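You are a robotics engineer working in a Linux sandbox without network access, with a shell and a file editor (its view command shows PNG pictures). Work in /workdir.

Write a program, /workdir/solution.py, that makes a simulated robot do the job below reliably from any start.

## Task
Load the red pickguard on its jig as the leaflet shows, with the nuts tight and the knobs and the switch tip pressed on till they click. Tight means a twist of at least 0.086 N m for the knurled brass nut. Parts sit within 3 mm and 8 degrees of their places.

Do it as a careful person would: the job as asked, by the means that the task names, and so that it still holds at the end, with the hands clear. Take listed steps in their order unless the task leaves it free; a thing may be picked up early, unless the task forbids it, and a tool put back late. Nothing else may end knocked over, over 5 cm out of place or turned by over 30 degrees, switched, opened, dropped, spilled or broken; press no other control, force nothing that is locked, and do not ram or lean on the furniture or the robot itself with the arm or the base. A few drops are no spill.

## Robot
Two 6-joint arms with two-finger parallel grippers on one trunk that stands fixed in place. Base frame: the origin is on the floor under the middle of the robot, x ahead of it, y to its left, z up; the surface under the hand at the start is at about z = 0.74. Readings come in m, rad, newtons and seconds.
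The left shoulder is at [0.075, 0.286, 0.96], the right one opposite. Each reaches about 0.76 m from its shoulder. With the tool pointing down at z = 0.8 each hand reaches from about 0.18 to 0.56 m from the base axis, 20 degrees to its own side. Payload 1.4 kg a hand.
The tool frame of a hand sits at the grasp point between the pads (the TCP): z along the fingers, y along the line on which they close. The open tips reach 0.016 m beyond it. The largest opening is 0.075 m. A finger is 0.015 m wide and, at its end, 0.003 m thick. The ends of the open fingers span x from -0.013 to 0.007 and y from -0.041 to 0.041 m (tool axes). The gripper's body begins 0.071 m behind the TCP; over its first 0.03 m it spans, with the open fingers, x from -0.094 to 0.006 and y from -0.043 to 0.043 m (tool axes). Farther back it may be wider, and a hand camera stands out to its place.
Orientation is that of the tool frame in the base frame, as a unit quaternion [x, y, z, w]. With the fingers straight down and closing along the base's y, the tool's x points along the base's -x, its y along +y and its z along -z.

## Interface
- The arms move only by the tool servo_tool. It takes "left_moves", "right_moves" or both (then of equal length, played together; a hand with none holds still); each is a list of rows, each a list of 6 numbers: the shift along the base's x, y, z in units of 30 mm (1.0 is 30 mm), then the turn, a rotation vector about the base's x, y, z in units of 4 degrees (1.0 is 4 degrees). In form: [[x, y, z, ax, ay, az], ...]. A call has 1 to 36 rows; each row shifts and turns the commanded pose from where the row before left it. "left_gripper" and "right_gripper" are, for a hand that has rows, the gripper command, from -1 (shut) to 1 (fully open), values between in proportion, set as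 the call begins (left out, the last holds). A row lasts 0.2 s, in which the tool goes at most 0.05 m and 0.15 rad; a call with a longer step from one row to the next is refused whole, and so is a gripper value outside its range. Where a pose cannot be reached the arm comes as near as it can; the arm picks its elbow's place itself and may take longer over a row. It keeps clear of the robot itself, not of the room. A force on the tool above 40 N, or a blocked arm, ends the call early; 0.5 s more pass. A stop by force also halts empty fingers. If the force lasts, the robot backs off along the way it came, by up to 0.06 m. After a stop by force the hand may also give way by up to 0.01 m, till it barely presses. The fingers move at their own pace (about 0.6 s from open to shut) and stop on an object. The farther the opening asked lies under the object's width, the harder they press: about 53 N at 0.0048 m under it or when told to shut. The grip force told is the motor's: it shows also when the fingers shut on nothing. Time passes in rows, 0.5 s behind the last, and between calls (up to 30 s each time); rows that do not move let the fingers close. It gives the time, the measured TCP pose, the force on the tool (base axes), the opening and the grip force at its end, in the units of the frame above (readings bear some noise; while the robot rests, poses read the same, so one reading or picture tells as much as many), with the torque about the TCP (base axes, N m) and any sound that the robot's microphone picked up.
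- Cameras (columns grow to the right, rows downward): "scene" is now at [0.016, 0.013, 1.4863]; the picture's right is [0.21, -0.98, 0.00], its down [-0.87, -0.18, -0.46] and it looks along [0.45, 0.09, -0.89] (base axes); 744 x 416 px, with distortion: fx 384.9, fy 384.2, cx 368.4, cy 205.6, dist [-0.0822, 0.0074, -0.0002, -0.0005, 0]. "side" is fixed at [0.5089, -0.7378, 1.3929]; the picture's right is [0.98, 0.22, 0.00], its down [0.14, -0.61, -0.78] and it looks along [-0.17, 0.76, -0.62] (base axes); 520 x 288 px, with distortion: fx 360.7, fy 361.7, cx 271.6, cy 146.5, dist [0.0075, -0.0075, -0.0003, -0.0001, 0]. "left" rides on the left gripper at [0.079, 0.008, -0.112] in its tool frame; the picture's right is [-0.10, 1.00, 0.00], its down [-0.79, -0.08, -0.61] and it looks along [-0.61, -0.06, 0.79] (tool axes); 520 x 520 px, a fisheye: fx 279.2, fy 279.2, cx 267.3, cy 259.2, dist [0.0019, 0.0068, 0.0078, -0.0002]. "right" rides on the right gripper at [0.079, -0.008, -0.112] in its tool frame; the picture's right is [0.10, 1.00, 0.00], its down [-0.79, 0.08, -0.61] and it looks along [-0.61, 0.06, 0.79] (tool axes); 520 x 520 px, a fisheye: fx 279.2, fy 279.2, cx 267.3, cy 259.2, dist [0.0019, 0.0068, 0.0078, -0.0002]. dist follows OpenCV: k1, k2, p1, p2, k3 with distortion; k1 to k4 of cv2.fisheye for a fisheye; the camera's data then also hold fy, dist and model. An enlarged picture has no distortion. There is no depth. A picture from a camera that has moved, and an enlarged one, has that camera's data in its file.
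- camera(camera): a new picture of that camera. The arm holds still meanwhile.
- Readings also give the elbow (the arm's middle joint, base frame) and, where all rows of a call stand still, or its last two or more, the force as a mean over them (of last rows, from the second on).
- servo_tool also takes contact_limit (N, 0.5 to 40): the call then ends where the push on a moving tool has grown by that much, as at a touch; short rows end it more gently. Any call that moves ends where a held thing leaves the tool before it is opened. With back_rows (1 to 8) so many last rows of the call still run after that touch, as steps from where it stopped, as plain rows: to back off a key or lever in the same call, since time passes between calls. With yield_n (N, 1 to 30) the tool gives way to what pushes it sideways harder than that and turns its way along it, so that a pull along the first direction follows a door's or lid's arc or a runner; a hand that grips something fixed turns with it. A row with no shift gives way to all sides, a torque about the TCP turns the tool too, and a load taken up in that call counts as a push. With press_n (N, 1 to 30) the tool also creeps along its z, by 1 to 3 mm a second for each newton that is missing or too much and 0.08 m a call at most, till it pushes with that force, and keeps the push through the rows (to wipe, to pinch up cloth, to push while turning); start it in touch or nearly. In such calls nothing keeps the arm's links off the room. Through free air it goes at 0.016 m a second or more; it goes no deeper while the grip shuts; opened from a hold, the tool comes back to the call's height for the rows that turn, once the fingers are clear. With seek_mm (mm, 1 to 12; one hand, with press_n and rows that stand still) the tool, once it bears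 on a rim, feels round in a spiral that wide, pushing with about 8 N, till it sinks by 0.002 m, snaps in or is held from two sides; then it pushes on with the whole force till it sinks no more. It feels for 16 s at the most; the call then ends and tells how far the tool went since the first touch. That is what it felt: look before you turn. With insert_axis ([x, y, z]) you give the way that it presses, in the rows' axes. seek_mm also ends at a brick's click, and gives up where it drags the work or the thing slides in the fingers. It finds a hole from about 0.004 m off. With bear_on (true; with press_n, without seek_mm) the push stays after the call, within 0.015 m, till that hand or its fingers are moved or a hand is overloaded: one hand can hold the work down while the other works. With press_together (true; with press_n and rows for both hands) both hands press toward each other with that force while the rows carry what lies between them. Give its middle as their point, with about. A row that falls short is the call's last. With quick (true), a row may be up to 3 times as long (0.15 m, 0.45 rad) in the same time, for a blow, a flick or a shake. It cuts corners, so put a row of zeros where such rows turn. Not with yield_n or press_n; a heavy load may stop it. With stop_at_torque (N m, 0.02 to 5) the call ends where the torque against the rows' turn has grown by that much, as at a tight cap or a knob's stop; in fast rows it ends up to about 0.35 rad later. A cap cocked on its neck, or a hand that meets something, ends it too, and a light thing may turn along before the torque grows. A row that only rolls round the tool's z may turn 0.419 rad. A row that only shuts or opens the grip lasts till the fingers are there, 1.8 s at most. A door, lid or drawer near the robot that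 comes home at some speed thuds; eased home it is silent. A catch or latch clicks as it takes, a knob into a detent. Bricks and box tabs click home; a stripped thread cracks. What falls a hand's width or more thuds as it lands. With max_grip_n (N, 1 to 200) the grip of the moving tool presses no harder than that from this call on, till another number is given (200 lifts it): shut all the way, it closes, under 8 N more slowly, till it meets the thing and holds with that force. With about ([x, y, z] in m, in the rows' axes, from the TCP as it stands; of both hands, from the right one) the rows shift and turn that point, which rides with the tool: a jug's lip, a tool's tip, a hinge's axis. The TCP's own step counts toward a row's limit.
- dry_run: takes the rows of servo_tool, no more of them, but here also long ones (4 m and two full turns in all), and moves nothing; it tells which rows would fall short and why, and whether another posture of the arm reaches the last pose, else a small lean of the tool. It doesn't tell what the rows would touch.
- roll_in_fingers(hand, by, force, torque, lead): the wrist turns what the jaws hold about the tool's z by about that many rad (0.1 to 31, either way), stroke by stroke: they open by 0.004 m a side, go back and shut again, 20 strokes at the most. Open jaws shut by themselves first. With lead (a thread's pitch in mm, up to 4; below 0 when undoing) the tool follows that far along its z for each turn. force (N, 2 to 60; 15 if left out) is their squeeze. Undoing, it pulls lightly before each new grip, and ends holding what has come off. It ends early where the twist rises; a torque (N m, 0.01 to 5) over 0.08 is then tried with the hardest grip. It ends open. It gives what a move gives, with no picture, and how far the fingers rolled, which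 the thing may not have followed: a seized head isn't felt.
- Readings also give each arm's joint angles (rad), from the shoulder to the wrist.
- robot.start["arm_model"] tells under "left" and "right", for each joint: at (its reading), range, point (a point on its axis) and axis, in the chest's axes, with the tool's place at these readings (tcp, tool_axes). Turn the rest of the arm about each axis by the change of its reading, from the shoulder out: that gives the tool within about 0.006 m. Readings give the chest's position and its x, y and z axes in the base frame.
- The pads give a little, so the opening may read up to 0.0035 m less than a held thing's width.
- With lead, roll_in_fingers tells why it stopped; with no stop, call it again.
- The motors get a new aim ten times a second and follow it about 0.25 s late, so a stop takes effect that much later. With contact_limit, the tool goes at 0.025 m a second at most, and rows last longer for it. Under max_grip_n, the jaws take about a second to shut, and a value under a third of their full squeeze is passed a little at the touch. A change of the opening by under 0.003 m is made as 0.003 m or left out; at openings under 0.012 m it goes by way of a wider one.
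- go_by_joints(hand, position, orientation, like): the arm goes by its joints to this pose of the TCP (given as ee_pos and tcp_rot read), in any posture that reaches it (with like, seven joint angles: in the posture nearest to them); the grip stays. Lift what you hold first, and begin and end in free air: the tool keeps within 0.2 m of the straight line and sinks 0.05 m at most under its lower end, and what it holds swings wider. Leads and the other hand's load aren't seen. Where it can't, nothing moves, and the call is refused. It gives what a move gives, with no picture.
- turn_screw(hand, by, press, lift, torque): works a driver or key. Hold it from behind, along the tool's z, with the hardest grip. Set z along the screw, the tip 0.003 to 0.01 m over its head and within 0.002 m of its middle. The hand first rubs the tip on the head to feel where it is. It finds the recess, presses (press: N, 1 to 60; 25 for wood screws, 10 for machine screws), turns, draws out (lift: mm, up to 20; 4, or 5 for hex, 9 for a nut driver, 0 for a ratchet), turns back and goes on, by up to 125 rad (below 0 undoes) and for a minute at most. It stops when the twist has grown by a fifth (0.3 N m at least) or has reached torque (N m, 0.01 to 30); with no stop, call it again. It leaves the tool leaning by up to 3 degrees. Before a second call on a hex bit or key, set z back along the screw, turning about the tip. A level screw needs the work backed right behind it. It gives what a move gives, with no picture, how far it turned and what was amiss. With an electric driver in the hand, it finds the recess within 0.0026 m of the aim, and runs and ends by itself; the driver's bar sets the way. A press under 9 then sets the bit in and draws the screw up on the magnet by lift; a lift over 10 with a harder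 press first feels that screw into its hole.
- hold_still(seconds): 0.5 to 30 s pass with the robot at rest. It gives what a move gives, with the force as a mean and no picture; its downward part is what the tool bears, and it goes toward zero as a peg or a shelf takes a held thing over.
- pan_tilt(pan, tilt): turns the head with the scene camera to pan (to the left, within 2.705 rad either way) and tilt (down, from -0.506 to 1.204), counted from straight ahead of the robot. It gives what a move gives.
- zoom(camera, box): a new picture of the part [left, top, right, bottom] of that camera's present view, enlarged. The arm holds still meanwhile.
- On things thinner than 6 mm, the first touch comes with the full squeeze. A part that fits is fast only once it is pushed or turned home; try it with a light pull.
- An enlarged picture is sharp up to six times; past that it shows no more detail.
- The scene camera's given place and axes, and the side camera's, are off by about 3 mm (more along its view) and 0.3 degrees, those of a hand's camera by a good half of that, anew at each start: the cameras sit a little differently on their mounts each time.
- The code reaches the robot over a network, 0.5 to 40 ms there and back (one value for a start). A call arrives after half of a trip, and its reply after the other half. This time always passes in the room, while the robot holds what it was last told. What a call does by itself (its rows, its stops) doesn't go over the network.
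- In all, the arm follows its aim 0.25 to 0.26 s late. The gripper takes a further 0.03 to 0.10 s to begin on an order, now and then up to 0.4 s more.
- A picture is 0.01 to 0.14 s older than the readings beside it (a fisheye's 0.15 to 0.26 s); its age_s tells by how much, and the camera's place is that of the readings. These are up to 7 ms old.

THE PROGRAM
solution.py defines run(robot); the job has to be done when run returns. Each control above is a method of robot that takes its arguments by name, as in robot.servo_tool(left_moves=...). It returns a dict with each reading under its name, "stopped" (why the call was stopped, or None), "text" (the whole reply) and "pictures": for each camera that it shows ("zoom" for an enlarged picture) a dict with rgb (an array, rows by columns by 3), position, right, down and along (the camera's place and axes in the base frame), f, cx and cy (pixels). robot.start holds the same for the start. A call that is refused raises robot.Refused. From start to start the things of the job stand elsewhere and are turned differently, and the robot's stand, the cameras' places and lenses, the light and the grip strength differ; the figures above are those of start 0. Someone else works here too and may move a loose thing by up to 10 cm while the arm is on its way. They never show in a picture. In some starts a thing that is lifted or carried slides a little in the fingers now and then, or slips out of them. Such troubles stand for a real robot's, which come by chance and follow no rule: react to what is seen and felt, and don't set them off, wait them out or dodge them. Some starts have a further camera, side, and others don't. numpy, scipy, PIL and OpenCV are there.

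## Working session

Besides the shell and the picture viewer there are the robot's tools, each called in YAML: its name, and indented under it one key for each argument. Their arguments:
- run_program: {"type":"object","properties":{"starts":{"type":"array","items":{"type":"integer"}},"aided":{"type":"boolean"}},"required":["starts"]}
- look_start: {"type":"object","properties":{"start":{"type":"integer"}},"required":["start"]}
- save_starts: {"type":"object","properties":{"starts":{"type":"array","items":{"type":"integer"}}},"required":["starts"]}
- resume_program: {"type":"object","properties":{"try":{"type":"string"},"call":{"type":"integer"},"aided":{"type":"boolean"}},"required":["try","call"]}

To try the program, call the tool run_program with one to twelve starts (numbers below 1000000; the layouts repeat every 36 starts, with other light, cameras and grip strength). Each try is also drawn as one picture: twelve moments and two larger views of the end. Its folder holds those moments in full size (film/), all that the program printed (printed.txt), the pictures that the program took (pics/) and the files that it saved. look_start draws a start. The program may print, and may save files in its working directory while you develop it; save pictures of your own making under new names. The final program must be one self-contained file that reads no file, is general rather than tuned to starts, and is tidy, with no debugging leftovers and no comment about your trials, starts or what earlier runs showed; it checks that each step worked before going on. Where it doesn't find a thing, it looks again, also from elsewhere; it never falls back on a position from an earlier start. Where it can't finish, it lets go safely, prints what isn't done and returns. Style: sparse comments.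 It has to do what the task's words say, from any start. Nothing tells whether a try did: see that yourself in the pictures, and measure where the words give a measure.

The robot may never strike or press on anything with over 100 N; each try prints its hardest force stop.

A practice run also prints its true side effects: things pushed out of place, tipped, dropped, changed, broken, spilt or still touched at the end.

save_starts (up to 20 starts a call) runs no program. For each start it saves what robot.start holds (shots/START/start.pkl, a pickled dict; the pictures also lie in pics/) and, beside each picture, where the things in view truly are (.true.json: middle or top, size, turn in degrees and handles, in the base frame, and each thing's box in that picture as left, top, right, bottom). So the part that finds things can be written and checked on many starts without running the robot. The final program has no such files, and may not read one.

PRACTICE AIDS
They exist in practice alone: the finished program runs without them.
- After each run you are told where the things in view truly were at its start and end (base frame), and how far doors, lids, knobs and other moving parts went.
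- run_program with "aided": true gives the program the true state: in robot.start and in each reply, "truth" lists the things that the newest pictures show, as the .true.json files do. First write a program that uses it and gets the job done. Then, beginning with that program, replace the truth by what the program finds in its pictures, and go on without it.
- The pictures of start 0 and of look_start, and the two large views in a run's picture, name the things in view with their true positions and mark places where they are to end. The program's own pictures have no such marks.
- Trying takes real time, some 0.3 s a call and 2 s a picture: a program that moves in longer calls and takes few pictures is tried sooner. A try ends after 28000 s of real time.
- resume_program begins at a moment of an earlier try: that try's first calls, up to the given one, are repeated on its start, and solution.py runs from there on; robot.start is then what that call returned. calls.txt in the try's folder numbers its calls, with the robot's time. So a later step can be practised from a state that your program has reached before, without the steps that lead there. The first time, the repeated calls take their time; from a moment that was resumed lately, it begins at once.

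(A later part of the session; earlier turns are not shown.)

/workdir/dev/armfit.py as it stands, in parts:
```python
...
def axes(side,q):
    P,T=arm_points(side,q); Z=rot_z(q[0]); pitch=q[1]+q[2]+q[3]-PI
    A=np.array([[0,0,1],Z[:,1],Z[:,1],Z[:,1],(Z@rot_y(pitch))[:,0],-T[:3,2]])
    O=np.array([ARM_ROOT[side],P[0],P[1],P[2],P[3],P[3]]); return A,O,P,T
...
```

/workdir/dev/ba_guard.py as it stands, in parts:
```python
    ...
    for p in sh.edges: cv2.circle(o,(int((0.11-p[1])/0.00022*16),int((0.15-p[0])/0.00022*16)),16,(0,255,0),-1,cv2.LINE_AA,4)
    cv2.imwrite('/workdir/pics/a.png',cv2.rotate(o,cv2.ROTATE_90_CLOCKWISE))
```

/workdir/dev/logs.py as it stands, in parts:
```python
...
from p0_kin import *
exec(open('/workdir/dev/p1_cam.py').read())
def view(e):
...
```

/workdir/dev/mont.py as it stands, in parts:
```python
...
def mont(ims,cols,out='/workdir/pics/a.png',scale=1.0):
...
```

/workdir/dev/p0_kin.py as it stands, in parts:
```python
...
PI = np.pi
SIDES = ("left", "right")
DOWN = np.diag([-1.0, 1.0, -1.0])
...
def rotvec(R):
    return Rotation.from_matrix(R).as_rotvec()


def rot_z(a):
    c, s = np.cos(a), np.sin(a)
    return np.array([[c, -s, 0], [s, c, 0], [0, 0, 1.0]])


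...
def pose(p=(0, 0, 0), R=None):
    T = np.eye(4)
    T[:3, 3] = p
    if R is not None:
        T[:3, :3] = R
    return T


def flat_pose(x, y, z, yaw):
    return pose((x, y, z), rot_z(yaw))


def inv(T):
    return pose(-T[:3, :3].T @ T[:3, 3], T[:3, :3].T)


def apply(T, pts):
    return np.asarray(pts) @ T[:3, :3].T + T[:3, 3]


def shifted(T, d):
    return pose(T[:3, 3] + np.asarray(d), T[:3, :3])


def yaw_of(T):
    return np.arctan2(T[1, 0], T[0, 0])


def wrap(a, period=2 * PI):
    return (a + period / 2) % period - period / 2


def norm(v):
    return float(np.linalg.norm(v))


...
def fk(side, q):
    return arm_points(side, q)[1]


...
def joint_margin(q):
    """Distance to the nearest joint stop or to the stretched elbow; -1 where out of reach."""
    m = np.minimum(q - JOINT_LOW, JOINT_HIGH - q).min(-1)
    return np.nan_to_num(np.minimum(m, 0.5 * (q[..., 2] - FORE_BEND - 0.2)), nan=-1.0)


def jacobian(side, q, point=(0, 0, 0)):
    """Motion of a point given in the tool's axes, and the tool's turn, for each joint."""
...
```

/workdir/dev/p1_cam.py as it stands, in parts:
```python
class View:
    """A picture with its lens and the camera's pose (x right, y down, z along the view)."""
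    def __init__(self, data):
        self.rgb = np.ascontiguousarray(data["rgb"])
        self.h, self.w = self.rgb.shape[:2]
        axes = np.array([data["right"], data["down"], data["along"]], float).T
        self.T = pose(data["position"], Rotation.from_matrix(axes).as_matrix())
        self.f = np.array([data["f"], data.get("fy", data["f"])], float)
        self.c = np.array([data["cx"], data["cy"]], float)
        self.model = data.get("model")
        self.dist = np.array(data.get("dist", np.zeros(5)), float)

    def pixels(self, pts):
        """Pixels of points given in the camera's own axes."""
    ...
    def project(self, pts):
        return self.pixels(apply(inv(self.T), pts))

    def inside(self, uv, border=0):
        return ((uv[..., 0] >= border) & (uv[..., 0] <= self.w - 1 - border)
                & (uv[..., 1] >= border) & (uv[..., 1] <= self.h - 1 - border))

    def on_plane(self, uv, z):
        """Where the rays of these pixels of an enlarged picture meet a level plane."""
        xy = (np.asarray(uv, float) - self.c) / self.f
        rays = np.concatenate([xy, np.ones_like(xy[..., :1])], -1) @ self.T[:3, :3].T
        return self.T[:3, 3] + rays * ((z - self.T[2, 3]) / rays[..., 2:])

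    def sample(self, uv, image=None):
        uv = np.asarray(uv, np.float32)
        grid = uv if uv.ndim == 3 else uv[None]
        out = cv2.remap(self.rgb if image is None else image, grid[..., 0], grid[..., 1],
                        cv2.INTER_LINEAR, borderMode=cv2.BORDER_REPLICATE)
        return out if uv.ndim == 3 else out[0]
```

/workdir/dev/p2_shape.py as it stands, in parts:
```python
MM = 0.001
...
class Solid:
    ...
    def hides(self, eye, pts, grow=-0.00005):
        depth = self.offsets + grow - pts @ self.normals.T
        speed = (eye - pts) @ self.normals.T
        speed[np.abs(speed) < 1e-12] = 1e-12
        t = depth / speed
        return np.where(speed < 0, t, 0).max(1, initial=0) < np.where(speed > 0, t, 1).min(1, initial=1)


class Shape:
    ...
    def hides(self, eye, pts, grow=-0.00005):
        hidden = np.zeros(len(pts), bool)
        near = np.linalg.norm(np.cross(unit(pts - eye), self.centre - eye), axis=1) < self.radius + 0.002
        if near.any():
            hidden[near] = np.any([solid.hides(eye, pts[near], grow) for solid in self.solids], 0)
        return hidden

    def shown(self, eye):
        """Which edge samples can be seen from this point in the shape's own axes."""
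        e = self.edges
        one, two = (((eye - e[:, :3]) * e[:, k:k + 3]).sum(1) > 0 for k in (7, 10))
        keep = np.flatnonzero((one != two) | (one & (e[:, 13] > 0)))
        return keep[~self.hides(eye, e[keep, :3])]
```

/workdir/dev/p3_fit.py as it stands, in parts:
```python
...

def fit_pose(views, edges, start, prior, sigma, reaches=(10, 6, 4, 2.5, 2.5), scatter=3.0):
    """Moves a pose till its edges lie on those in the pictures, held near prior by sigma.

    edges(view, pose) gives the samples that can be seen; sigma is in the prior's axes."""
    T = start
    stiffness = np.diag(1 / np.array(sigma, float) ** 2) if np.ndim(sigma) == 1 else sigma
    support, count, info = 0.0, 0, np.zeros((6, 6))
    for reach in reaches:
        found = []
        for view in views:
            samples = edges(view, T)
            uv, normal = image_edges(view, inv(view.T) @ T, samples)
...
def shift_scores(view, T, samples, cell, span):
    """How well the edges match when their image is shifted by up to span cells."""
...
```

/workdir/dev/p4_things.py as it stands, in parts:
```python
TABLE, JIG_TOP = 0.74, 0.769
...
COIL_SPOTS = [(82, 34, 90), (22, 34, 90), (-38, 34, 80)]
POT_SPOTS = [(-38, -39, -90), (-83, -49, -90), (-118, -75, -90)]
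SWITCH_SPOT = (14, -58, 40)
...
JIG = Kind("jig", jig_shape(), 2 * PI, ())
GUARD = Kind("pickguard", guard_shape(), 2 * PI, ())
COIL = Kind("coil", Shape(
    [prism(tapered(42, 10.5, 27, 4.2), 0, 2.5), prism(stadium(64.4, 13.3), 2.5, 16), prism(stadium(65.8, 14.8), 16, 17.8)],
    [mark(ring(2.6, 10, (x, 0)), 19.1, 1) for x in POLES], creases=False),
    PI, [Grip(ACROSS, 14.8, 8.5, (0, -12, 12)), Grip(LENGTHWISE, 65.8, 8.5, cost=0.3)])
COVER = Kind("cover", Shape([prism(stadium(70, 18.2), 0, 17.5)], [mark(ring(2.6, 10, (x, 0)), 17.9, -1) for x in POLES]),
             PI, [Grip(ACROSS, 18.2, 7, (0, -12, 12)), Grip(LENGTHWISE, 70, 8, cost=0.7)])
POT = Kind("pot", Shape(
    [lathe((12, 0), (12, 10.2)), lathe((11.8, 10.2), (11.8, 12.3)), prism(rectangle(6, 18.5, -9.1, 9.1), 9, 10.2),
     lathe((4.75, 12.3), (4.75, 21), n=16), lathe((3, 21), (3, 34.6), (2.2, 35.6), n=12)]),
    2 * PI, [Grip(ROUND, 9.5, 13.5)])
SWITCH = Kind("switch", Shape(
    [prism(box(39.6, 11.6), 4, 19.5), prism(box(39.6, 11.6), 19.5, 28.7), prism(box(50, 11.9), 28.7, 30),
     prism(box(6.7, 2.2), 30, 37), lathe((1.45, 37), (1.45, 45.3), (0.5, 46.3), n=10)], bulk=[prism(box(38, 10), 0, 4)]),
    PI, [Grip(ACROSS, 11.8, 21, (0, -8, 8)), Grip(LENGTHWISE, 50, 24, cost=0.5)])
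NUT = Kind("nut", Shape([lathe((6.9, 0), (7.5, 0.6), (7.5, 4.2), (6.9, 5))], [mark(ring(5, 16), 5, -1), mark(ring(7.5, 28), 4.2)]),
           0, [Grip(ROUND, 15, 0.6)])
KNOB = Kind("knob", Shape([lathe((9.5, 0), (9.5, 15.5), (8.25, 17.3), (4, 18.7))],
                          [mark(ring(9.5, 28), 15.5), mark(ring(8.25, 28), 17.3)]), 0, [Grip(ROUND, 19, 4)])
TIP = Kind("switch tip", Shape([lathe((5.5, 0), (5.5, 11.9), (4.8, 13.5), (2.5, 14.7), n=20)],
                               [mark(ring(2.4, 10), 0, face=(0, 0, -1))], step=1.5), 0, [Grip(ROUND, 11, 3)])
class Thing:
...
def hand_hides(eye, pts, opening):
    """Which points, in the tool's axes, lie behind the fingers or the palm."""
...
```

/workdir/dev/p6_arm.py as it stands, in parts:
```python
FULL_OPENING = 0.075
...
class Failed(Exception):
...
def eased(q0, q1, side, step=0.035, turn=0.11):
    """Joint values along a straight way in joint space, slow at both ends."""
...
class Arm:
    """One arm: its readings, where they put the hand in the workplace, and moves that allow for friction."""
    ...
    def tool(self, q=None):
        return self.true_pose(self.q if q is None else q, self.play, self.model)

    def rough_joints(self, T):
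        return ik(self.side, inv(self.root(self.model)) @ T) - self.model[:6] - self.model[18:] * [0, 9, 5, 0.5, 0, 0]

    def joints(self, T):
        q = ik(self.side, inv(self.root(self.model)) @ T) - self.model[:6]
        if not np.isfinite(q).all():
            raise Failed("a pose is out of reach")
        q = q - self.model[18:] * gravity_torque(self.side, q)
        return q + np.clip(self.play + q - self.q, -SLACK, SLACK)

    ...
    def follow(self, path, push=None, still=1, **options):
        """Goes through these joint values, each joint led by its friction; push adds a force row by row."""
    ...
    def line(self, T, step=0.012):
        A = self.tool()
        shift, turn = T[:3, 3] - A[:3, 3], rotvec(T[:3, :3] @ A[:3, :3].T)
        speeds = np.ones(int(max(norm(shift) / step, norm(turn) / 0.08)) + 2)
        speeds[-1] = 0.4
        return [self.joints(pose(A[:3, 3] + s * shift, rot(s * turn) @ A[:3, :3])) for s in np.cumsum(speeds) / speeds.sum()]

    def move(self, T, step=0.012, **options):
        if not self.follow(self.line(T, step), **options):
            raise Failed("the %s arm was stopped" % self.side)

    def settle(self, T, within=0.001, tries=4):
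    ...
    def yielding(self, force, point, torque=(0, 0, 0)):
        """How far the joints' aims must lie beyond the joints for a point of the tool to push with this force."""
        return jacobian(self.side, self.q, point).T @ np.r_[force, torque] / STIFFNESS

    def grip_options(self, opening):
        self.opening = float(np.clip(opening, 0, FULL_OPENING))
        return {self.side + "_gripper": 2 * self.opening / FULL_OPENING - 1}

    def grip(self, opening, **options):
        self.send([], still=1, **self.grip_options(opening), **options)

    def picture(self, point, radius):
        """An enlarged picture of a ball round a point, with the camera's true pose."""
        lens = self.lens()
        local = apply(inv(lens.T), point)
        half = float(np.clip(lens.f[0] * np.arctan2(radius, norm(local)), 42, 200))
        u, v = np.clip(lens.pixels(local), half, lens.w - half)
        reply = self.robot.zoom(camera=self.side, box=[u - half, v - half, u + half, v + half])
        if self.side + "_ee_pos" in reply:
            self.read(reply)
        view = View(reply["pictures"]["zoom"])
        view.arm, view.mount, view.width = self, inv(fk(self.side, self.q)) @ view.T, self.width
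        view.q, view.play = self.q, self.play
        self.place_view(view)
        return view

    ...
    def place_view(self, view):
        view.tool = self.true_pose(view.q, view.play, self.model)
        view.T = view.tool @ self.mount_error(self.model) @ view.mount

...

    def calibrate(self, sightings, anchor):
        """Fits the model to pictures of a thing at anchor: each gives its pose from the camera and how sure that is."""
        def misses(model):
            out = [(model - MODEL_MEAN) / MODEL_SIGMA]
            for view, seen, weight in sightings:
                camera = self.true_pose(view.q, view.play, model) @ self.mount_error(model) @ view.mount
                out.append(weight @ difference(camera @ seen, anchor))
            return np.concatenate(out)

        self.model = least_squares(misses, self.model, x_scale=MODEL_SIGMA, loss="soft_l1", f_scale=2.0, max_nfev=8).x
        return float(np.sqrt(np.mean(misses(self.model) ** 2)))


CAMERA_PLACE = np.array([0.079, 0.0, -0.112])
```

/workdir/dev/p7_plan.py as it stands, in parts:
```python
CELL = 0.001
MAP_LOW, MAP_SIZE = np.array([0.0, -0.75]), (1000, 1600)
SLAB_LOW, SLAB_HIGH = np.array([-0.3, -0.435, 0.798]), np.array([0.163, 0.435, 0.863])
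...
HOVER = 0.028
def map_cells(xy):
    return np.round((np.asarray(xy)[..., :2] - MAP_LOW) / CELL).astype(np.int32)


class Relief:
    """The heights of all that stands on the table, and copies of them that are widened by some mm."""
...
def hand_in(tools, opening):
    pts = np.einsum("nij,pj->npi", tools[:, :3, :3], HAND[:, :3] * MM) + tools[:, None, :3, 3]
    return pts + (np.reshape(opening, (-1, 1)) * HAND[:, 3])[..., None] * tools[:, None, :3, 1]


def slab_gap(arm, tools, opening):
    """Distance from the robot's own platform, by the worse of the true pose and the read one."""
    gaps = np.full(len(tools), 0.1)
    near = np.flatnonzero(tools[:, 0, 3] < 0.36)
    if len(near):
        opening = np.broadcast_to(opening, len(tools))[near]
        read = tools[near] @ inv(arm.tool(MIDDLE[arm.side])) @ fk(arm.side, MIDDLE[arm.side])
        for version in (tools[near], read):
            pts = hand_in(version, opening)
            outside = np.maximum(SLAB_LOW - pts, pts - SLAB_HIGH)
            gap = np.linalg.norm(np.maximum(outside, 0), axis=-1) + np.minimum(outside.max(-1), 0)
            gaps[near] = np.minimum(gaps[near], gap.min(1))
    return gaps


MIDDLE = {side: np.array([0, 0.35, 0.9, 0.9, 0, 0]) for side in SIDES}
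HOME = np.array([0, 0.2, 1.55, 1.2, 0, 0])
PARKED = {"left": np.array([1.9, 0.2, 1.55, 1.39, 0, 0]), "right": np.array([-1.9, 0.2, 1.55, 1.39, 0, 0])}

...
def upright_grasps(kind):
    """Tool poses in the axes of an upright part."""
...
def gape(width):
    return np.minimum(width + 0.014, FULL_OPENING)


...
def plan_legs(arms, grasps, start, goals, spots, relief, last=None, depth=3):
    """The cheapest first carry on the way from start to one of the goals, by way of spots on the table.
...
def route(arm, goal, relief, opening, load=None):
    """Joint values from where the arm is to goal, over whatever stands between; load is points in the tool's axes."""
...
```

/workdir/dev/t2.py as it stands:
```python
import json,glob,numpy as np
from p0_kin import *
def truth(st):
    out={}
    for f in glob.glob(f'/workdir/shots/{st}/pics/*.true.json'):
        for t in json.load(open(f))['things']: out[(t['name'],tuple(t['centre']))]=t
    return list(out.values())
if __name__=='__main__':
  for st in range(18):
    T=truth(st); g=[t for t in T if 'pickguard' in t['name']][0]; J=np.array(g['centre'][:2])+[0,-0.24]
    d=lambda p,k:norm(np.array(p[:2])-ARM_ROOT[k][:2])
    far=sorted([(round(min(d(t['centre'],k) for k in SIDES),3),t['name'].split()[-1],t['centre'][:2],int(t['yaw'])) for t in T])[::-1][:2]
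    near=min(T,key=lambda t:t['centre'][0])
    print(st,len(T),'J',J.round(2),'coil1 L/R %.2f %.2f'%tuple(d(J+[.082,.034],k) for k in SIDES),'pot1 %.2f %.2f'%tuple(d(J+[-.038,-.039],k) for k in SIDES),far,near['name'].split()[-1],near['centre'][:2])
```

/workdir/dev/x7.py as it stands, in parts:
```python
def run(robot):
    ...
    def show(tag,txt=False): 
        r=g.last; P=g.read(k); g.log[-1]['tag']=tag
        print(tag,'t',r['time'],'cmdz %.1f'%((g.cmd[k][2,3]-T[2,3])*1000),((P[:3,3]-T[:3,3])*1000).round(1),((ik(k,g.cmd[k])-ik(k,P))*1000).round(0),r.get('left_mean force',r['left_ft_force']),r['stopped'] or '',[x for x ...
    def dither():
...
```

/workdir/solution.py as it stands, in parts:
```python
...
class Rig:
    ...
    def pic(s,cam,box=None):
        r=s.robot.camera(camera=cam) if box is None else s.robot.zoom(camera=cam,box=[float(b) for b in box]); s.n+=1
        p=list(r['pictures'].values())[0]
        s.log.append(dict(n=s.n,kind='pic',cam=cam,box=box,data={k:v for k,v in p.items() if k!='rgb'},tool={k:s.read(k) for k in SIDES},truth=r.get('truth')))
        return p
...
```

```bash
cd /workdir/dev; python - <<'E'
s=open('p7_plan.py').read()
i=s.index('def slab_gap'); j=s.index('HOME =')
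s=s[:i]+'''def slab_gap(arm, tools, opening):
    """Distance from the robot's own platform, by the worse of the true pose and the read one."""
    def gaps_of(poses, openings):
        pts = hand_in(poses, openings)
        outside = np.maximum(SLAB_LOW - pts, pts - SLAB_HIGH)
        return (np.linalg.norm(np.maximum(outside, 0), axis=-1) + np.minimum(outside.max(-1), 0)).min(1)

    opening, gaps = np.broadcast_to(opening, len(tools)), np.full(len(tools), 0.1)
    near = np.flatnonzero(tools[:, 0, 3] < 0.38)
    gaps[near] = gaps_of(tools[near], opening[near])
    near = np.flatnonzero((gaps > 0) & (gaps < 0.035))
    if len(near):
        read = np.array([fk(arm.side, q) for q in np.nan_to_num(arm.rough_joints(tools[near]))])
        gaps[near] = np.minimum(gaps[near], gaps_of(read, opening[near]))
    return gaps


'''+s[j:]
open('p7_plan.py','w').write(s)
s=open('p3_fit.py').read()
s=s.replace('''def fit_pose(views, edges, start, prior, sigma, reaches=(10, 6, 4, 2.5, 2.5), scatter=3.0):
    """Moves a pose till its edges lie on those in the pictures, held near prior by sigma.

    edges(view, pose) gives the samples that can be seen; sigma is in the prior's axes."""''','''def fit_pose(views, edges, start, prior, sigma, reaches=(10, 6, 4, 2.5, 2.5), scatter=3.0):
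    """Moves a pose till its edges lie on those in the pictures, held near prior by sigma.

    edges(view, pose) gives the samples that can be seen; sigma is in the prior's axes."""''')
open('p3_fit.py','w').write(s)
s=open('p1_cam.py').read()
s+='''

def level_view(views, z, low, high, cell):
    """Pictures from one place joined into one that looks straight down on a part of the plane at z."""
    eye = views[0].T[:3, 3]
    rows, columns = np.ceil((np.array(high) - low) / cell).astype(int)
    flat = View(dict(rgb=np.zeros((rows, columns, 3), np.uint8), position=eye, right=[0, -1, 0], down=[-1, 0, 0],
                     along=[0, 0, -1], f=(eye[2] - z) / cell, cx=(high[1] - eye[1]) / cell, cy=(high[0] - eye[0]) / cell))
    pts = flat.on_plane(np.stack(np.meshgrid(np.arange(columns), np.arange(rows)), -1), z).astype(np.float32)
    total, weights = np.zeros((rows, columns, 3), np.float32), np.zeros((rows, columns), np.float32)
    for view in views:
        uv = view.project(pts).astype(np.float32)
        weight = np.clip(np.minimum(uv, [view.w - 1, view.h - 1] - uv).min(-1), 0, 40).astype(np.float32) ** 2
        total += view.sample(uv) * weight[..., None]
        weights += weight
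    flat.rgb, flat.covered = (total / np.maximum(weights, 1e-6)[..., None] + 0.5).astype(np.uint8), weights > 0
    flat.cell = cell
    return flat
'''
open('p1_cam.py','w').write(s)
E
cat > p5_find.py <<'E'


def visible_edges(view, thing, T, others):
    """The thing's edge samples at pose T that neither the other things nor the hand hide."""
    eye = view.T[:3, 3]
    edges = thing.shape.edges[thing.shape.shown(apply(inv(T), eye))]
    edges = edges[view.inside(view.project(apply(T, edges[:, :3])), -30)]
    pts = apply(T, edges[:, :3])
    hidden = np.zeros(len(pts), bool)
    for other in others:
        if other is not thing:
            back = inv(other.pose)
            hidden |= other.shape.hides(apply(back, eye), apply(back, pts), -0.0003 if other.kind is JIG else -0.00005)
    if view.tool is not None:
        back = inv(view.tool)
        hidden |= hand_hides(apply(back, eye), apply(back, pts), view.width)
    return edges[~hidden]


def carried(edges, T):
    return np.c_[apply(T, edges[:, :3]), edges[:, 3:6] @ T[:3, :3].T, edges[:, 6]]


def best_shift(view, poses, edges, reach, cell=3):
    """The best match of one of these poses, slid along its level by up to reach; with its score."""
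    best = (-1.0, None)
    for T in poses:
        samples = edges(view, T)
        if len(samples) < 8:
            continue
        middle = apply(T, samples[:, :3].mean(0))
        span = int(reach * view.f[0] / norm(middle - view.T[:3, 3]) / cell) + 1
        scores = cv2.GaussianBlur(shift_scores(view, T, samples[::1 + len(samples) // 250], cell, span), (0, 0), 0.7)
        row, column = np.unravel_index(scores.argmax(), scores.shape)
        if scores[row, column] > best[0]:
            there = view.on_plane(view.project(middle) + cell * np.array([column - span, row - span]), middle[2])
            best = (float(scores[row, column]), shifted(T, there - middle))
    return best


def turned(T, angle, about):
    return pose(about, rot_z(angle)) @ pose(-np.asarray(about)) @ T


def world_prior(T, shift, turn):
    """Stiffness in a pose's own axes for errors of these sizes along and about the base's."""
    R = np.kron(np.eye(2), T[:3, :3])
    return R.T @ np.diag(1 / np.r_[shift, turn] ** 2) @ R
E
cat > p8_job.py <<'E'


# Each step: kind, where on the jig, height of its base when home and when it first touches, in mm.
Step = namedtuple("Step", "kind spot seat entry")
STEPS = ([Step(COIL, spot, -8.0, 0.0) for spot in COIL_SPOTS] + [Step(COVER, spot, -5.5, 10.5) for spot in COIL_SPOTS]
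         + [Step(POT, spot, -7.3, 0.0) for spot in POT_SPOTS] + [Step(SWITCH, SWITCH_SPOT, -25.0, 0.0)])


def above(T, height):
    return shifted(T, [0, 0, height])


class Job:
    def __init__(self, robot):
        self.robot = robot
        self.arms = [Arm(robot, side) for side in SIDES]
        self.active, self.load, self.hold = None, None, None
        self.loose, self.mounted, self.ground = [], [], None

    def things(self):
        return self.mounted + self.loose

    def relief(self, without=None):
        return Relief(self.ground, [thing for thing in self.things() if thing is not without and thing is not self.load])

    def park(self):
        arm, self.active = self.active, None
        if arm:
            arm.drift = np.eye(4)
            arm.follow(route(arm, PARKED[arm.side], self.relief(), arm.opening), still=0)

    def travel(self, arm, T, opening=None):
        if self.active is not arm:
            self.park()
            self.active = arm
        load = apply(self.hold, self.load.shape.corners) if self.load else None
        widest = arm.width if self.load else max(arm.opening, opening or 0)
        path = route(arm, arm.joints(T), self.relief(), widest, load)
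        if not arm.follow(path, **({} if opening is None else arm.grip_options(opening))):
            raise Failed("the %s arm was stopped on its way" % arm.side)

    def fit_mounted(self, view, point, shift, turn, reach=0.0, reaches=(8, 5, 3, 2.5)):
        """Fits the jig with what is on it to a picture; the pose that it gives is that of point."""
        frame = pose(point)

        def edges(view, T):
            seen = [carried(visible_edges(view, thing, thing.pose, self.things()), inv(frame) @ thing.pose) for thing in self.mounted]
            return np.vstack(seen)

        samples, start = edges(view, frame), frame
        if reach:
            tries = [above(turned(frame, a, point), h) for a in np.arange(-2, 3) * turn / 2 for h in (-0.7 * reach, 0, 0.7 * reach)]
            start = best_shift(view, tries, lambda *_: samples, 2.2 * reach, 4)[1]
        return fit_pose([view], lambda *_: samples, frame if start is None else start, frame, [shift] * 3 + [turn] * 3, reaches)

    def calibrate(self, arm):
        """Looks at the jig from many sides to learn where this arm's hand truly is."""
        rng, centre, relief = np.random.default_rng(1), self.jig.pose[:3, 3], self.relief()
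        points = centre + rng.uniform([-0.1, -0.07, 0], [0.06, 0.07, 0], (3000, 3))
        turns = Rotation.from_euler("ZYZ", rng.uniform([-PI, 0, -PI], [PI, 0.9, PI], (3000, 3))).as_matrix() @ DOWN
        tools = np.array([pose(p - R @ (CAMERA_PLACE + d * np.array([-0.48, 0, 0.88])), R)
                          for p, R, d in zip(points, turns, rng.uniform(0.2, 0.3, 3000))])
        q = arm.rough_joints(tools)
        keep = np.flatnonzero((joint_margin(q) > 0.12) & (tools[:, 2, 2] * 0.88 - tools[:, 2, 0] * 0.48 < -0.55))
        keep = keep[(relief.room(tools[keep], 0.075, 25) > 0.04) & (slab_gap(arm, tools[keep], 0.075) > 0.03)]
        chosen = [keep[np.abs(q[keep, 4:]).sum(1).argmin()]]
        while len(chosen) < 9:
            gaps = np.linalg.norm((q[keep, None] - q[chosen]) * [3, 1.5, 1, 1, 1, 0.7], axis=-1).min(1)
            chosen.append(keep[gaps.argmax()])
        sightings, here = [], q[chosen[0]]
        while chosen:
            i = chosen.pop(int(np.abs(q[chosen] - here).max(1).argmin()))
            here = q[i]
            try:
                self.travel(arm, tools[i], FULL_OPENING)
            except Failed:
                continue
            view = arm.picture(points[i], 0.12)
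            sure = len(sightings) >= 3
            fit = self.fit_mounted(view, points[i], 0.03, 0.03 if sure else 0.11, 0.006 if sure else 0.018, (18, 12, 8, 5, 3, 2.5))
            if fit.support > 0.45 and fit.count > 80:
                spread = np.linalg.inv(fit.info + np.eye(6)) + np.diag([0.0003] * 3 + [0.0015] * 3) ** 2
                sightings.append((view, inv(view.T) @ fit.pose, pose(points[i]), np.linalg.inv(np.linalg.cholesky(spread))))
                misfit = arm.calibrate(sightings)
        if len(sightings) < 5 or misfit > 2.5:
            raise Failed("the %s hand's camera can't make out the jig" % arm.side)

    def see_loose(self, arm, thing):
        """Looks at a thing from above and corrects its pose; tells whether it is there."""
        view = arm.picture(thing.centre(), thing.shape.radius + 0.016)

        def edges(view, T):
            return visible_edges(view, thing, T, self.things())

        turns = (-0.06, 0, 0.06) if thing.kind.period else (0,)
        start = best_shift(view, [turned(thing.pose, a, thing.centre()) for a in turns], edges, 0.009)[1]
        if start is None:
            return False
        fit = fit_pose([view], edges, start, start, world_prior(start, [0.005, 0.005, 0.001], [0.006, 0.006, 0.1]), (10, 7, 5, 3, 2.5))
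        if fit.support > 0.4:
            thing.pose = fit.pose
        return fit.support > 0.4

    def see_held(self, view, first=False):
        """Corrects where the part lies in the fingers."""
        thing = self.load
        before = view.tool @ self.hold

        def edges(view, T):
            return visible_edges(view, thing, T, self.things())

        fit = fit_pose([view], edges, before, before, world_prior(before, [0.0007] * 3, [0.02] * 3),
                       (14, 10, 7, 5, 3, 2.5) if first else (6, 4, 2.5, 2.5))
        thing.pose, self.hold = fit.pose, inv(view.tool) @ fit.pose
        return fit

    def sight(self, arm, point, radius, first=False):
        """One picture that ties the hand to the jig, and the held part to the hand."""
        view = arm.picture(point, radius)
        if self.load:
            self.load.pose = view.tool @ self.hold
        fit = self.fit_mounted(view, point, 0.0015, 0.004, reaches=(14, 9, 6, 4, 2.5) if first else (8, 5, 3, 2.5))
        if fit.support < 0.3:
            raise Failed("the jig can't be made out")
        arm.drift = pose(point) @ inv(fit.pose) @ arm.drift
        arm.place_view(view)
        if self.load:
            self.see_held(view)
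        return view

    def free_spots(self, thing, relief):
        x, y = np.meshgrid(np.arange(-0.19, 0.2, 0.01), np.arange(-0.35, 0.33, 0.01))
        pts = np.c_[x.ravel(), y.ravel()] + self.jig.pose[:2, 3]
        taken = (relief.heights > TABLE + 0.002).astype(np.uint8)
        cells = map_cells(pts)
        room = cv2.distanceTransform(1 - taken, cv2.DIST_L2, 5)[cells[:, 0], cells[:, 1]] * CELL
        room = np.minimum(room, 0.06) * (pts[:, 0] > SLAB_HIGH[0] + 0.05) - np.linalg.norm(thing.shape.corners[:, :2], axis=1).max()
        spots = []
        while room.max() > 0.005 and len(spots) < 16:
            spots.append(pts[room.argmax()])
            room[np.linalg.norm(pts - spots[-1], axis=1) < 0.07] = 0
        turns = np.arange(0, thing.kind.period or 0.1, PI / 12 if thing.kind.period == PI else PI / 6)
        return np.array([flat_pose(x, y, TABLE, a) for x, y in spots for a in turns])

    def pick(self, leg, thing):
        arm = leg.arm
        self.travel(arm, above(thing.pose @ leg.grasp, HOVER), gape(leg.width))
        expected = thing.pose
        if not self.see_loose(arm, thing):
            raise Failed("the %s is not where it was" % thing.kind.name)
        T = thing.pose @ leg.grasp
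        top = apply(thing.pose, thing.shape.corners)[:, 2].max()
        tips = hand_in(T[None], 0)[0, :, 2].min()
        if leg.width > 0.06:
            arm.move(above(T, top - tips + 0.004))
            arm.settle(above(T, top - tips + 0.004))
            self.see_loose(arm, thing)
            T = thing.pose @ leg.grasp
            arm.settle(above(T, top - tips + 0.004), 0.0007, 6)
        arm.move(above(T, 0.004), 0.008)
        arm.move(T)
        arm.settle(T)
        arm.grip(0)
        if not leg.width - 0.004 < arm.width < leg.width + 0.002:
            raise Failed("the fingers did not close on the %s" % thing.kind.name)
        hold = inv(arm.tool()) @ thing.pose
        self.load, self.hold = thing, shifted(hold, [0, inv(leg.grasp)[1, 3] - hold[1, 3], 0])
        arm.move(above(arm.tool(), HOVER))
        self.see_held(arm.picture(apply(arm.tool() @ self.hold, thing.shape.centre), thing.shape.radius + 0.008), True)

    def let_go(self, arm, height=HOVER):
        self.load.pose = arm.tool() @ self.hold
        arm.follow([arm.q], still=0)
        arm.grip(min(arm.width + 0.014, FULL_OPENING))
        self.load = None
        arm.move(above(arm.tool(), height), 0.008)

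    def set_down(self, arm, goal):
        thing = self.load
        self.travel(arm, above(goal, HOVER) @ inv(self.hold))
        arm.move(above(goal, 0.003) @ inv(self.hold), 0.008)
        path = arm.line(above(goal, -0.002) @ inv(self.hold), 0.003)
        arm.follow(path)
        self.let_go(arm)
        thing.pose = flat_pose(*thing.pose[:2, 3], TABLE, yaw_of(thing.pose))

    def take_aim(self, arm, goal):
        """Turns the wrist till a descent by the shoulder alone would bring the part to goal."""
        reach = self.load.shape.radius if self.load.kind.period else 0.0
        for _ in range(9):
            P, J = arm.tool() @ self.hold, jacobian(arm.side, arm.q, self.hold[:3, 3])
            slope = J[:2, 1] / J[2, 1]
            miss = np.r_[goal[:2, 3] - P[:2, 3] - slope * (goal[2, 3] - P[2, 3]), wrap(yaw_of(goal) - yaw_of(P)) * (reach > 0)]
            error = max(norm(miss[:2]), abs(miss[2]) * reach)
            if error < 0.00025:
                break
            change = np.linalg.solve(np.vstack([J[:2] - np.outer(slope, J[2]), J[5]])[:, 3:], miss)
            arm.step(np.r_[0, 0, 0, change * (np.abs(change) * [0.25, 0.18, reach] > 0.00016)])
        return error

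    def descend(self, arm, goal, depth, force):
        """Down by the shoulder till the part has entered at goal, then straight on by depth with a push."""
        P, J = arm.tool() @ self.hold, jacobian(arm.side, arm.q, self.hold[:3, 3])
        entered = arm.q + np.eye(6)[1] * (goal[2, 3] - 0.0015 - P[2, 3]) / J[2, 1]
        T = arm.tool(entered)
        sinking = np.linspace(0, depth - 0.0015, int(depth / 0.003) + 2)[1:]
        path = [(arm.q + entered) / 2, entered, entered] + [arm.joints(above(T, -d)) for d in sinking]
        push = np.outer(np.r_[0, 0, 0.4, np.ones(len(sinking))], arm.yielding([0, 0, -force], self.hold[:3, 3]))
        arm.follow(path, push)
        return goal[2, 3] - (arm.tool() @ self.hold)[2, 3]

    def insert(self, arm, step, seat):
        thing, goal = self.load, above(seat, (step.entry - step.seat) * MM)
        self.travel(arm, above(goal, 0.018) @ inv(self.hold))
        arm.move(above(goal, 0.007) @ inv(self.hold))
        self.sight(arm, goal[:3, 3], thing.shape.radius + 0.035, True)
        for attempt in range(4):
            T = above(goal, 0.003) @ inv(self.hold)
            arm.move(T)
            arm.settle(T)
            self.take_aim(arm, goal)
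            self.sight(arm, goal[:3, 3], thing.shape.radius + 0.035)
            self.take_aim(arm, goal)
            depth = self.descend(arm, goal, (step.entry - step.seat) * MM, 2.0)
            self.sight(arm, goal[:3, 3], thing.shape.radius + 0.035)
            if depth > 0.6 * (step.entry - step.seat) * MM:
                break
        self.let_go(arm)
        self.sight(arm, seat[:3, 3], thing.shape.radius + 0.035)
        view = arm.picture(seat[:3, 3] + [0, 0, 0.01], thing.shape.radius + 0.02)
        fit = fit_pose([view], lambda view, T: visible_edges(view, thing, T, self.things()), seat, seat, [0.002] * 3 + [0.03] * 3)
        thing.pose = fit.pose
        self.loose.remove(thing)
        self.mounted.append(thing)

    def do(self, step):
        seat = self.jig.pose @ flat_pose(step.spot[0] * MM, step.spot[1] * MM, step.seat * MM, np.radians(step.spot[2]))
        goals = np.array([seat @ pose(R=rot_z(a)) for a in np.arange(0, 2 * PI - 0.01, step.kind.period or PI / 12)])
        thing = min((thing for thing in self.loose if thing.kind is step.kind), key=lambda thing: thing.pose[0, 3])
        grasps = upright_grasps(step.kind)
        for _ in range(4):
            relief = Relief(self.ground, [other for other in self.things() if other is not thing and norm(other.pose[:2, 3] - seat[:2, 3]) > 0.005])
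            leg = plan_legs(self.arms, grasps, thing.pose, goals, self.free_spots(thing, relief), relief)
            if leg is None:
                raise Failed("the %s is out of reach" % step.kind.name)
            leg.arm.drift = np.eye(4)
            self.pick(leg, thing)
            if leg.final:
                return self.insert(leg.arm, step, leg.goal)
            self.set_down(leg.arm, leg.goal)

    def scene_view(self, box=None):
        reply = self.robot.camera(camera="scene") if box is None else self.robot.zoom(camera="scene", box=[float(b) for b in box])
        return View(reply["pictures"]["scene" if box is None else "zoom"])

    def find_jig(self):
        self.robot.pan_tilt(pan=0.12, tilt=1.05)
        wide = self.scene_view()
        self.jig = Thing(JIG, flat_pose(0.45, 0.1, JIG_TOP, 0))
        flat = level_view([wide], JIG_TOP, (0.1, -0.5), (0.85, 0.7), 0.0015)
        start = best_shift(flat, [turned(self.jig.pose, a, self.jig.centre()) for a in np.arange(-5, 6) * 0.03],
                           lambda *_: JIG.shape.edges, 0.35, 2)[1]
        views = []
        for dx in (-0.08, 0.08):
            u, v = wide.project(apply(start, [dx, 0, 0]))
            views.append(self.scene_view([u - 84, v - 47, u + 84, v + 47]))
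        fit = fit_pose(views, lambda *_: JIG.shape.edges, start, start, [0.01, 0.01, 0.01, 0.008, 0.008, 0.03], (16, 12, 8, 5, 3, 2.5))
        if fit.support < 0.4:
            raise Failed("the jig is not in view")
        self.jig.pose = flat_pose(*fit.pose[:2, 3], JIG_TOP, yaw_of(fit.pose))
        self.scene_error = self.jig.pose @ inv(fit.pose)
        self.mounted = [self.jig]

    def prepare(self):
        for arm in self.arms:
            arm.follow(eased(arm.q, PARKED[arm.side], arm.side), still=0)
        self.find_jig()
        self.survey()
        for arm in self.arms:
            self.calibrate(arm)
E
python - <<'E'
s=open('/workdir/dev/p6_arm.py').read()
s=s.replace('''    def calibrate(self, sightings, anchor):
        """Fits the model to pictures of a thing at anchor: each gives its pose from the camera and how sure that is."""''','''    def calibrate(self, sightings):
        """Fits the model to pictures: each gives a known pose as seen from the camera, and how sure that is."""''').replace('for view, seen, weight in sightings','for view, seen, anchor, weight in sightings')
open('/workdir/dev/p6_arm.py','w').write(s)
s=open('/workdir/dev/p1_cam.py').read()
s=s.replace('''        self.dist = np.array(data.get("dist", np.zeros(5)), float)
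''','''        self.dist = np.array(data.get("dist", np.zeros(5)), float)
        self.tool = None
''')
open('/workdir/dev/p1_cam.py','w').write(s)
E
cat > d_log.py <<'E'


# ---- development harness ----
import pickle, time, traceback, functools, os
np.set_printoptions(precision=1, suppress=True, linewidth=220)
class Tap:
    def __init__(s, robot):
        s._r = robot; s.start = robot.start; s.Refused = robot.Refused; s.log = []; s.t = 0; s.truth = robot.start.get('truth'); s.n0 = 0
    def __getattr__(s, name):
        def call(**kw):
            r = getattr(s._r, name)(**kw); s.t = r.get('time', s.t); s.truth = r.get('truth') or s.truth
            d = {k: v for k, v in r.items() if k not in ('pictures', 'truth')}
            d['pictures'] = {c: {k: v for k, v in p.items() if k != 'rgb'} for c, p in r.get('pictures', {}).items()}
            s.log.append((name, kw, d))
            odd = [l for l in r.get('text', '').split('\n') if not l.startswith(('left_', 'right_', 'time', 'chest', 'head', 'left joints', 'right joints'))]
            if odd and name not in ('zoom', 'camera', 'dry_run'): say('!', name, ' | '.join(odd)[:330])
            return r
        return call
TAP = None; LINES = []; MARKS = []; SAVED = {}
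def say(*a):
    LINES.append('%d %.0f ' % (TAP.n0 + len(TAP.log), TAP.t) + ' '.join(str(x) for x in a))
def mm(v): return (np.asarray(v) * 1000).round(1).tolist()
def dd(A, B): d = np.r_[B[:3, 3] - A[:3, 3], rotvec(B[:3, :3] @ A[:3, :3].T)]; return '%s %s' % (mm(d[:3]), np.degrees(d[3:]).round(1).tolist())
_fit_pose = fit_pose
def fit_pose(views, edges, start, prior, *a, **k):
    f = _fit_pose(views, edges, start, prior, *a, **k)
    import sys; who = sys._getframe(1).f_code.co_name
    if who not in QUIET:
        say('   fit', who, 'sup %.2f n %d' % (f.support, f.count), dd(prior, f.pose))
        for v in views:
            if getattr(v, 'call', None): MARKS.append((v.call, who, v.project(apply(f.pose, edges(v, f.pose)[:, :3])).astype(np.float32)))
    return f
QUIET = set()
_init = View.__init__
def _vinit(s, data):
    _init(s, data); s.call = len(TAP.log) if TAP and list(data.get('along')) != [0, 0, -1] else None
View.__init__ = _vinit
def spy(cls, name, text):
    f = getattr(cls, name)
    @functools.wraps(f)
    def g(s, *a, **k):
        n = len(TAP.log); r = f(s, *a, **k); say('  ', name, '(%d)' % (len(TAP.log) - n), text(s, r, *a, **k)); return r
    setattr(cls, name, g)
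def snapshot(job):
    st = dict(job.__dict__); st.pop('robot'); st.pop('ground', None)
    class P(pickle.Pickler):
        def persistent_id(s, o):
            if isinstance(o, Tap): return ('tap',)
            if isinstance(o, Kind): return ('kind', o.name)
            if isinstance(o, Shape): return ('shape', [k.name for k in KINDS if k.shape is o][0])
            if isinstance(o, Arm) and not s.inner: return ('arm', o.side, {k: v for k, v in o.__dict__.items() if k not in ('robot', 'reply')})
            if isinstance(o, Thing): return ('thing', id(o), o.kind.name, {k: v for k, v in o.__dict__.items() if k not in ('kind', 'shape')})
    import io; b = io.BytesIO(); p = P(b); p.inner = False; st['ground'] = cv2.imencode('.png', np.clip((job.ground - 0.7) * 1e4, 0, 60000).astype(np.uint16))[1]; p.dump(st); SAVED[TAP.n0 + len(TAP.log)] = b.getvalue()
def restore(job, blob):
    import io; seen = {}
    class U(pickle.Unpickler):
        def persistent_load(s, p):
            K = {k.name: k for k in KINDS}
            if p[0] == 'tap': return TAP
            if p[0] == 'kind': return K[p[1]]
            if p[0] == 'shape': return K[p[1]].shape
            if p[0] == 'arm':
                if p[1] not in seen: a = seen[p[1]] = Arm(TAP, p[1]); a.__dict__.update(p[2])
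                return seen[p[1]]
            if p[1] not in seen: t = seen[p[1]] = Thing(K[p[2]], None); t.__dict__.update(p[3])
            return seen[p[1]]
    job.__dict__.update(U(io.BytesIO(blob)).load()); job.ground = (cv2.imdecode(job.ground, -1) * 1e-4 + 0.7).astype(np.float32)
KINDS = (JIG, GUARD, COIL, COVER, POT, SWITCH, NUT, KNOB, TIP)
def harness(robot, main):
    global TAP
    TAP = Tap(robot); t0 = time.time(); c0 = time.process_time()
    try: main(TAP)
    except BaseException: say('CRASH', traceback.format_exc()[-1500:]); print(LINES[-1][-600:])
    finally:
        say('real %.0f cpu %.0f' % (time.time() - t0, time.process_time() - c0)); print(LINES[-1])
        if not getattr(robot, 'fake', False):
            open('trace.txt', 'w').write('\n'.join(LINES) + '\n')
            pickle.dump(dict(start=robot.start, log=TAP.log, marks=MARKS, saved=SAVED), open('log.pkl', 'wb'))
E
cat > d_x1.py <<'E'
spy(Arm,'calibrate',lambda s,r,*a:'%.2f %s'%(r,(s.model*1000).round(0).astype(int).tolist() if len(a[0])>7 else ''))
spy(Arm,'settle',lambda s,r,T,*a:dd(T,s.tool()))
spy(Arm,'move',lambda s,r,T,*a:dd(T,s.tool()))
spy(Arm,'grip',lambda s,r,*a,**k:mm(s.width))
spy(Job,'take_aim',lambda s,r,arm,goal:'err %s drag %s bias %s'%(mm(r),mm(arm.drag),mm(arm.bias)))
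spy(Job,'descend',lambda s,r,arm,goal,*a:'depth %s at %s'%(mm(r),dd(goal,arm.tool()@s.hold)))
spy(Job,'sight',lambda s,r,arm,p,*a:'part-point %s'%mm(s.load.pose[:3,3]-p) if s.load else '')
_pick=Job.pick
def pick(s,leg,thing):
    say('PICK',thing.kind.name,leg.arm.side,mm(thing.pose[:3,3]),'w',mm(leg.width),'lean %.0f'%np.degrees(np.arcsin(-leg.grasp[2,0])),'final' if leg.final else 'via %s'%mm(leg.goal[:2,3])); _pick(s,leg,thing)
Job.pick=pick
def survey(self):
    J=self.jig.pose[:3,3]; g=np.full(MAP_SIZE,TABLE,np.float32)
    X,Y=np.meshgrid(np.arange(MAP_SIZE[0])*CELL+MAP_LOW[0]-J[0],np.arange(MAP_SIZE[1])*CELL+MAP_LOW[1]-J[1],indexing='ij')
    g[Y<-0.43]=TABLE+0.05; g[(Y<-0.42)&(X>0.11)]=TABLE+0.11; g[(Y>0.39)&(X>0.05)]=TABLE+0.08; g[(Y>0.39)&(X<=0.05)]=TABLE+0.012
    g[(X>-0.185)&(X<-0.153)&(Y>-0.31)&(Y<-0.158)]=TABLE+0.014
    L=(abs(Y)<0.24)&(X>0.15); g[L]=(TABLE+np.minimum((X-0.15)*2,0.3))[L]; g[X>0.365]=1.4; g[X<-0.225]=TABLE+0.003
    self.ground=g; K={'coil':COIL,'cover':COVER,'potentiometer':POT,'switch':SWITCH,'nut':NUT,'knob':KNOB,'pickguard':GUARD}; seen=set()
    for t in self.robot.start['truth']+self.robot.truth:
        k=K.get(t['name'].split()[-1]); key=tuple(t['centre'])
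        if k is None or key in seen: continue
        seen.add(key); T=flat_pose(*t['centre'][:2],t['foot_top_z'][0],np.radians(t['yaw']+(90 if k is GUARD else 0)))
        if k is POT: T=T@pose((-0.003,0,0))
        self.loose.append(Thing(k,self.scene_error@T)); self.loose[-1].pose=flat_pose(*self.loose[-1].pose[:2,3],T[2,3],yaw_of(T))
    say('jig',mm(J),dd(self.jig.pose,inv(self.scene_error)@self.jig.pose),len(self.loose))
Job.survey=survey
def main(robot):
    job=Job(robot); job.prepare()
    for step in STEPS:
        snapshot(job); say('STEP',step.kind.name,step.spot)
        try: job.do(step)
        except Failed as e: say('FAILED',e); print(e); break
    snapshot(job)
def run(robot): harness(robot,main)
E
cat > mk.sh <<'E'
#!/bin/bash
cd /workdir/dev; cat p0_kin.py p1_cam.py p2_shape.py p3_fit.py p4_things.py p5_find.py p6_arm.py p7_plan.py p8_job.py "$@" > ../solution.py; python -c "import ast;ast.parse(open('/workdir/solution.py').read())"
E
chmod +x mk.sh; ./mk.sh d_log.py d_x1.py
cat > fake.py <<'E'
# kinematic stand-in that only checks that the code runs (pictures come from a logged run or are blank)
import pickle,sys,glob,cv2,numpy as np,importlib.util
def load_solution(path='/workdir/solution.py'):
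    spec=importlib.util.spec_from_file_location('sol',path); m=importlib.util.module_from_spec(spec); sys.modules['sol']=m; spec.loader.exec_module(m); return m
class Diverged(BaseException): pass
class Replay:
    fake=True
    class Refused(Exception): pass
    def __init__(s,run):
        s.d=pickle.load(open(f'/workdir/runs/{run}/log.pkl','rb')); s.start=s.d['start']; s.i=0
        s.files=[f for f in sorted(glob.glob(f'/workdir/runs/{run}/pics/*.png'),key=lambda f:int(f.split('/')[-1].split('_')[0])) if not f.split('/')[-1].startswith('000_')]
        s.pic={}; k=0
        n=sum(len(r['pictures']) for _,_,r in s.d['log']); k=len(s.files)-n
        for i,(name,kw,r) in enumerate(s.d['log']):
            for c in r['pictures']: s.pic[i+1]=s.files[k]; k+=1
    def __getattr__(s,name):
        def call(**kw):
            if s.i>=len(s.d['log']) or s.d['log'][s.i][0]!=name: raise Diverged(f'call {s.i+1}: {name}')
            r=dict(s.d['log'][s.i][2]); s.i+=1
            r['pictures']={c:dict(p,rgb=cv2.imread(s.pic[s.i])[:,:,::-1]) for c,p in r['pictures'].items()}
            return r
        return call
def sheet(run,calls,cols=4,size=460,out='/workdir/pics/a.png',marks=True):
    from mont import mont
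    R=Replay(run); ims=[]
    for c in calls:
        im=cv2.imread(R.pic[c]); k=size/im.shape[1]; im=cv2.resize(im,None,fx=k,fy=k,interpolation=cv2.INTER_AREA if k<1 else cv2.INTER_CUBIC)
        for j,(n,who,uv) in enumerate([m for m in R.d['marks'] if m[0]==c and marks]):
            for u in (uv+0.5)*k-0.5:
                if abs(u).max()<3000: cv2.circle(im,(int(u[0]*16),int(u[1]*16)),11,[(0,255,0),(255,0,255),(0,0,255),(255,255,0)][j%4],-1,cv2.LINE_AA,4)
        cv2.putText(im,str(c),(4,22),0,0.7,(0,255,255),2); ims.append(im)
    mont(ims,min(cols,len(ims)),out)
if __name__=='__main__':
    if sys.argv[1]=='replay':
        m=load_solution(); m.run(Replay(sys.argv[2])); open('/workdir/pics/trace.txt','w').write('\n'.join(m.LINES)+'\n')
    else: sheet(sys.argv[1],[int(x) for x in sys.argv[4:]],int(sys.argv[2]),int(sys.argv[3]))
E
cat > t7.py <<'E'
from fake import *
import json,time
m=load_solution()
from t2 import truth
class R:
    fake=True; Refused=Exception
    start=pickle.load(open('../shots/6/start.pkl','rb'))
for st in (6,9,17):
    R.start=pickle.load(open(f'../shots/{st}/start.pkl','rb')); R.start['truth']=truth(st); m.TAP=m.Tap(R)
    job=m.Job(m.TAP); g=[t for t in truth(st) if 'guard' in t['name']][0]
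    job.jig=m.Thing(m.JIG,m.flat_pose(g['centre'][0],g['centre'][1]-0.24,m.JIG_TOP,0)); job.mounted=[job.jig]; job.scene_error=np.eye(4); job.survey()
    for step in m.STEPS:
        seat=job.jig.pose@m.flat_pose(step.spot[0]*.001,step.spot[1]*.001,step.seat*.001,np.radians(step.spot[2]))
        goals=np.array([seat@m.pose(R=m.rot_z(a)) for a in np.arange(0,6.27,step.kind.period)])
        thing=min((t for t in job.loose if t.kind is step.kind),key=lambda t:t.pose[0,3]); G=m.upright_grasps(step.kind); out=[]; t0=time.time()
        for i in range(4):
            relief=m.Relief(job.ground,[o for o in job.things() if o is not thing and m.norm(o.pose[:2,3]-seat[:2,3])>0.005])
            leg=m.plan_legs(job.arms,G,thing.pose,goals,job.free_spots(thing,relief),relief)
            if leg is None: out.append('NONE'); break
            a=leg.arm; a.q=m.PARKED[a.side]; q=a.joints(m.above(thing.pose@leg.grasp,m.HOVER)); p=m.route(a,q,job.relief(),0.03)
            out.append(f'{a.side[0]} w{leg.width*1000:.0f} L{np.degrees(np.arcsin(-leg.grasp[2,0])):.0f} n{len(p)}'); thing.pose=leg.goal
            if leg.final: break
        job.loose.remove(thing); thing.pose=seat; job.mounted.append(thing); print(st,step.kind.name,out,'%.1fs'%(time.time()-t0))
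E
python t7.py
```

```text
6 coil ['l w66 L32 n52'] 0.4s
6 coil ['r w15 L32 n41'] 0.4s
6 coil ['r w66 L32 n37'] 0.5s
6 cover ['l w18 L42 n60'] 0.4s
6 cover ['r w18 L32 n37'] 0.3s
6 cover ['r w70 L32 n40'] 0.4s
6 pot ['l w10 L-0 n42'] 0.4s
6 pot ['l w10 L-0 n46'] 0.4s
6 pot ['r w10 L-0 n27'] 0.4s
6 switch ['NONE'] 2.0s
9 coil ['r w66 L50 n30'] 0.3s
9 coil ['r w15 L42 n35'] 0.3s
9 coil ['r w66 L22 n35'] 0.3s
9 cover ['r w70 L42 n29'] 0.9s
9 cover ['r w18 L42 n35'] 0.3s
9 cover ['r w70 L50 n42'] 1.0s
9 pot ['r w10 L-0 n40'] 0.4s
9 pot ['r w10 L-0 n35'] 0.3s
9 pot ['r w10 L-0 n28'] 0.3s
9 switch ['NONE'] 0.9s
17 coil ['l w15 L42 n46', 'l w66 L22 n19'] 0.6s
17 coil ['l w66 L50 n55'] 0.5s
17 coil ['NONE'] 0.2s
17 cover ['l w70 L42 n51'] 0.7s
17 cover ['r w18 L32 n39', 'l w18 L32 n44'] 1.1s
17 cover ['r w70 L50 n44', 'l w18 L22 n39'] 1.2s
17 pot ['l w10 L-0 n43'] 0.4s
17 pot ['r w10 L32 n40'] 0.4s
17 pot ['l w10 L42 n49'] 1.9s
17 switch ['NONE'] 0.9s
```

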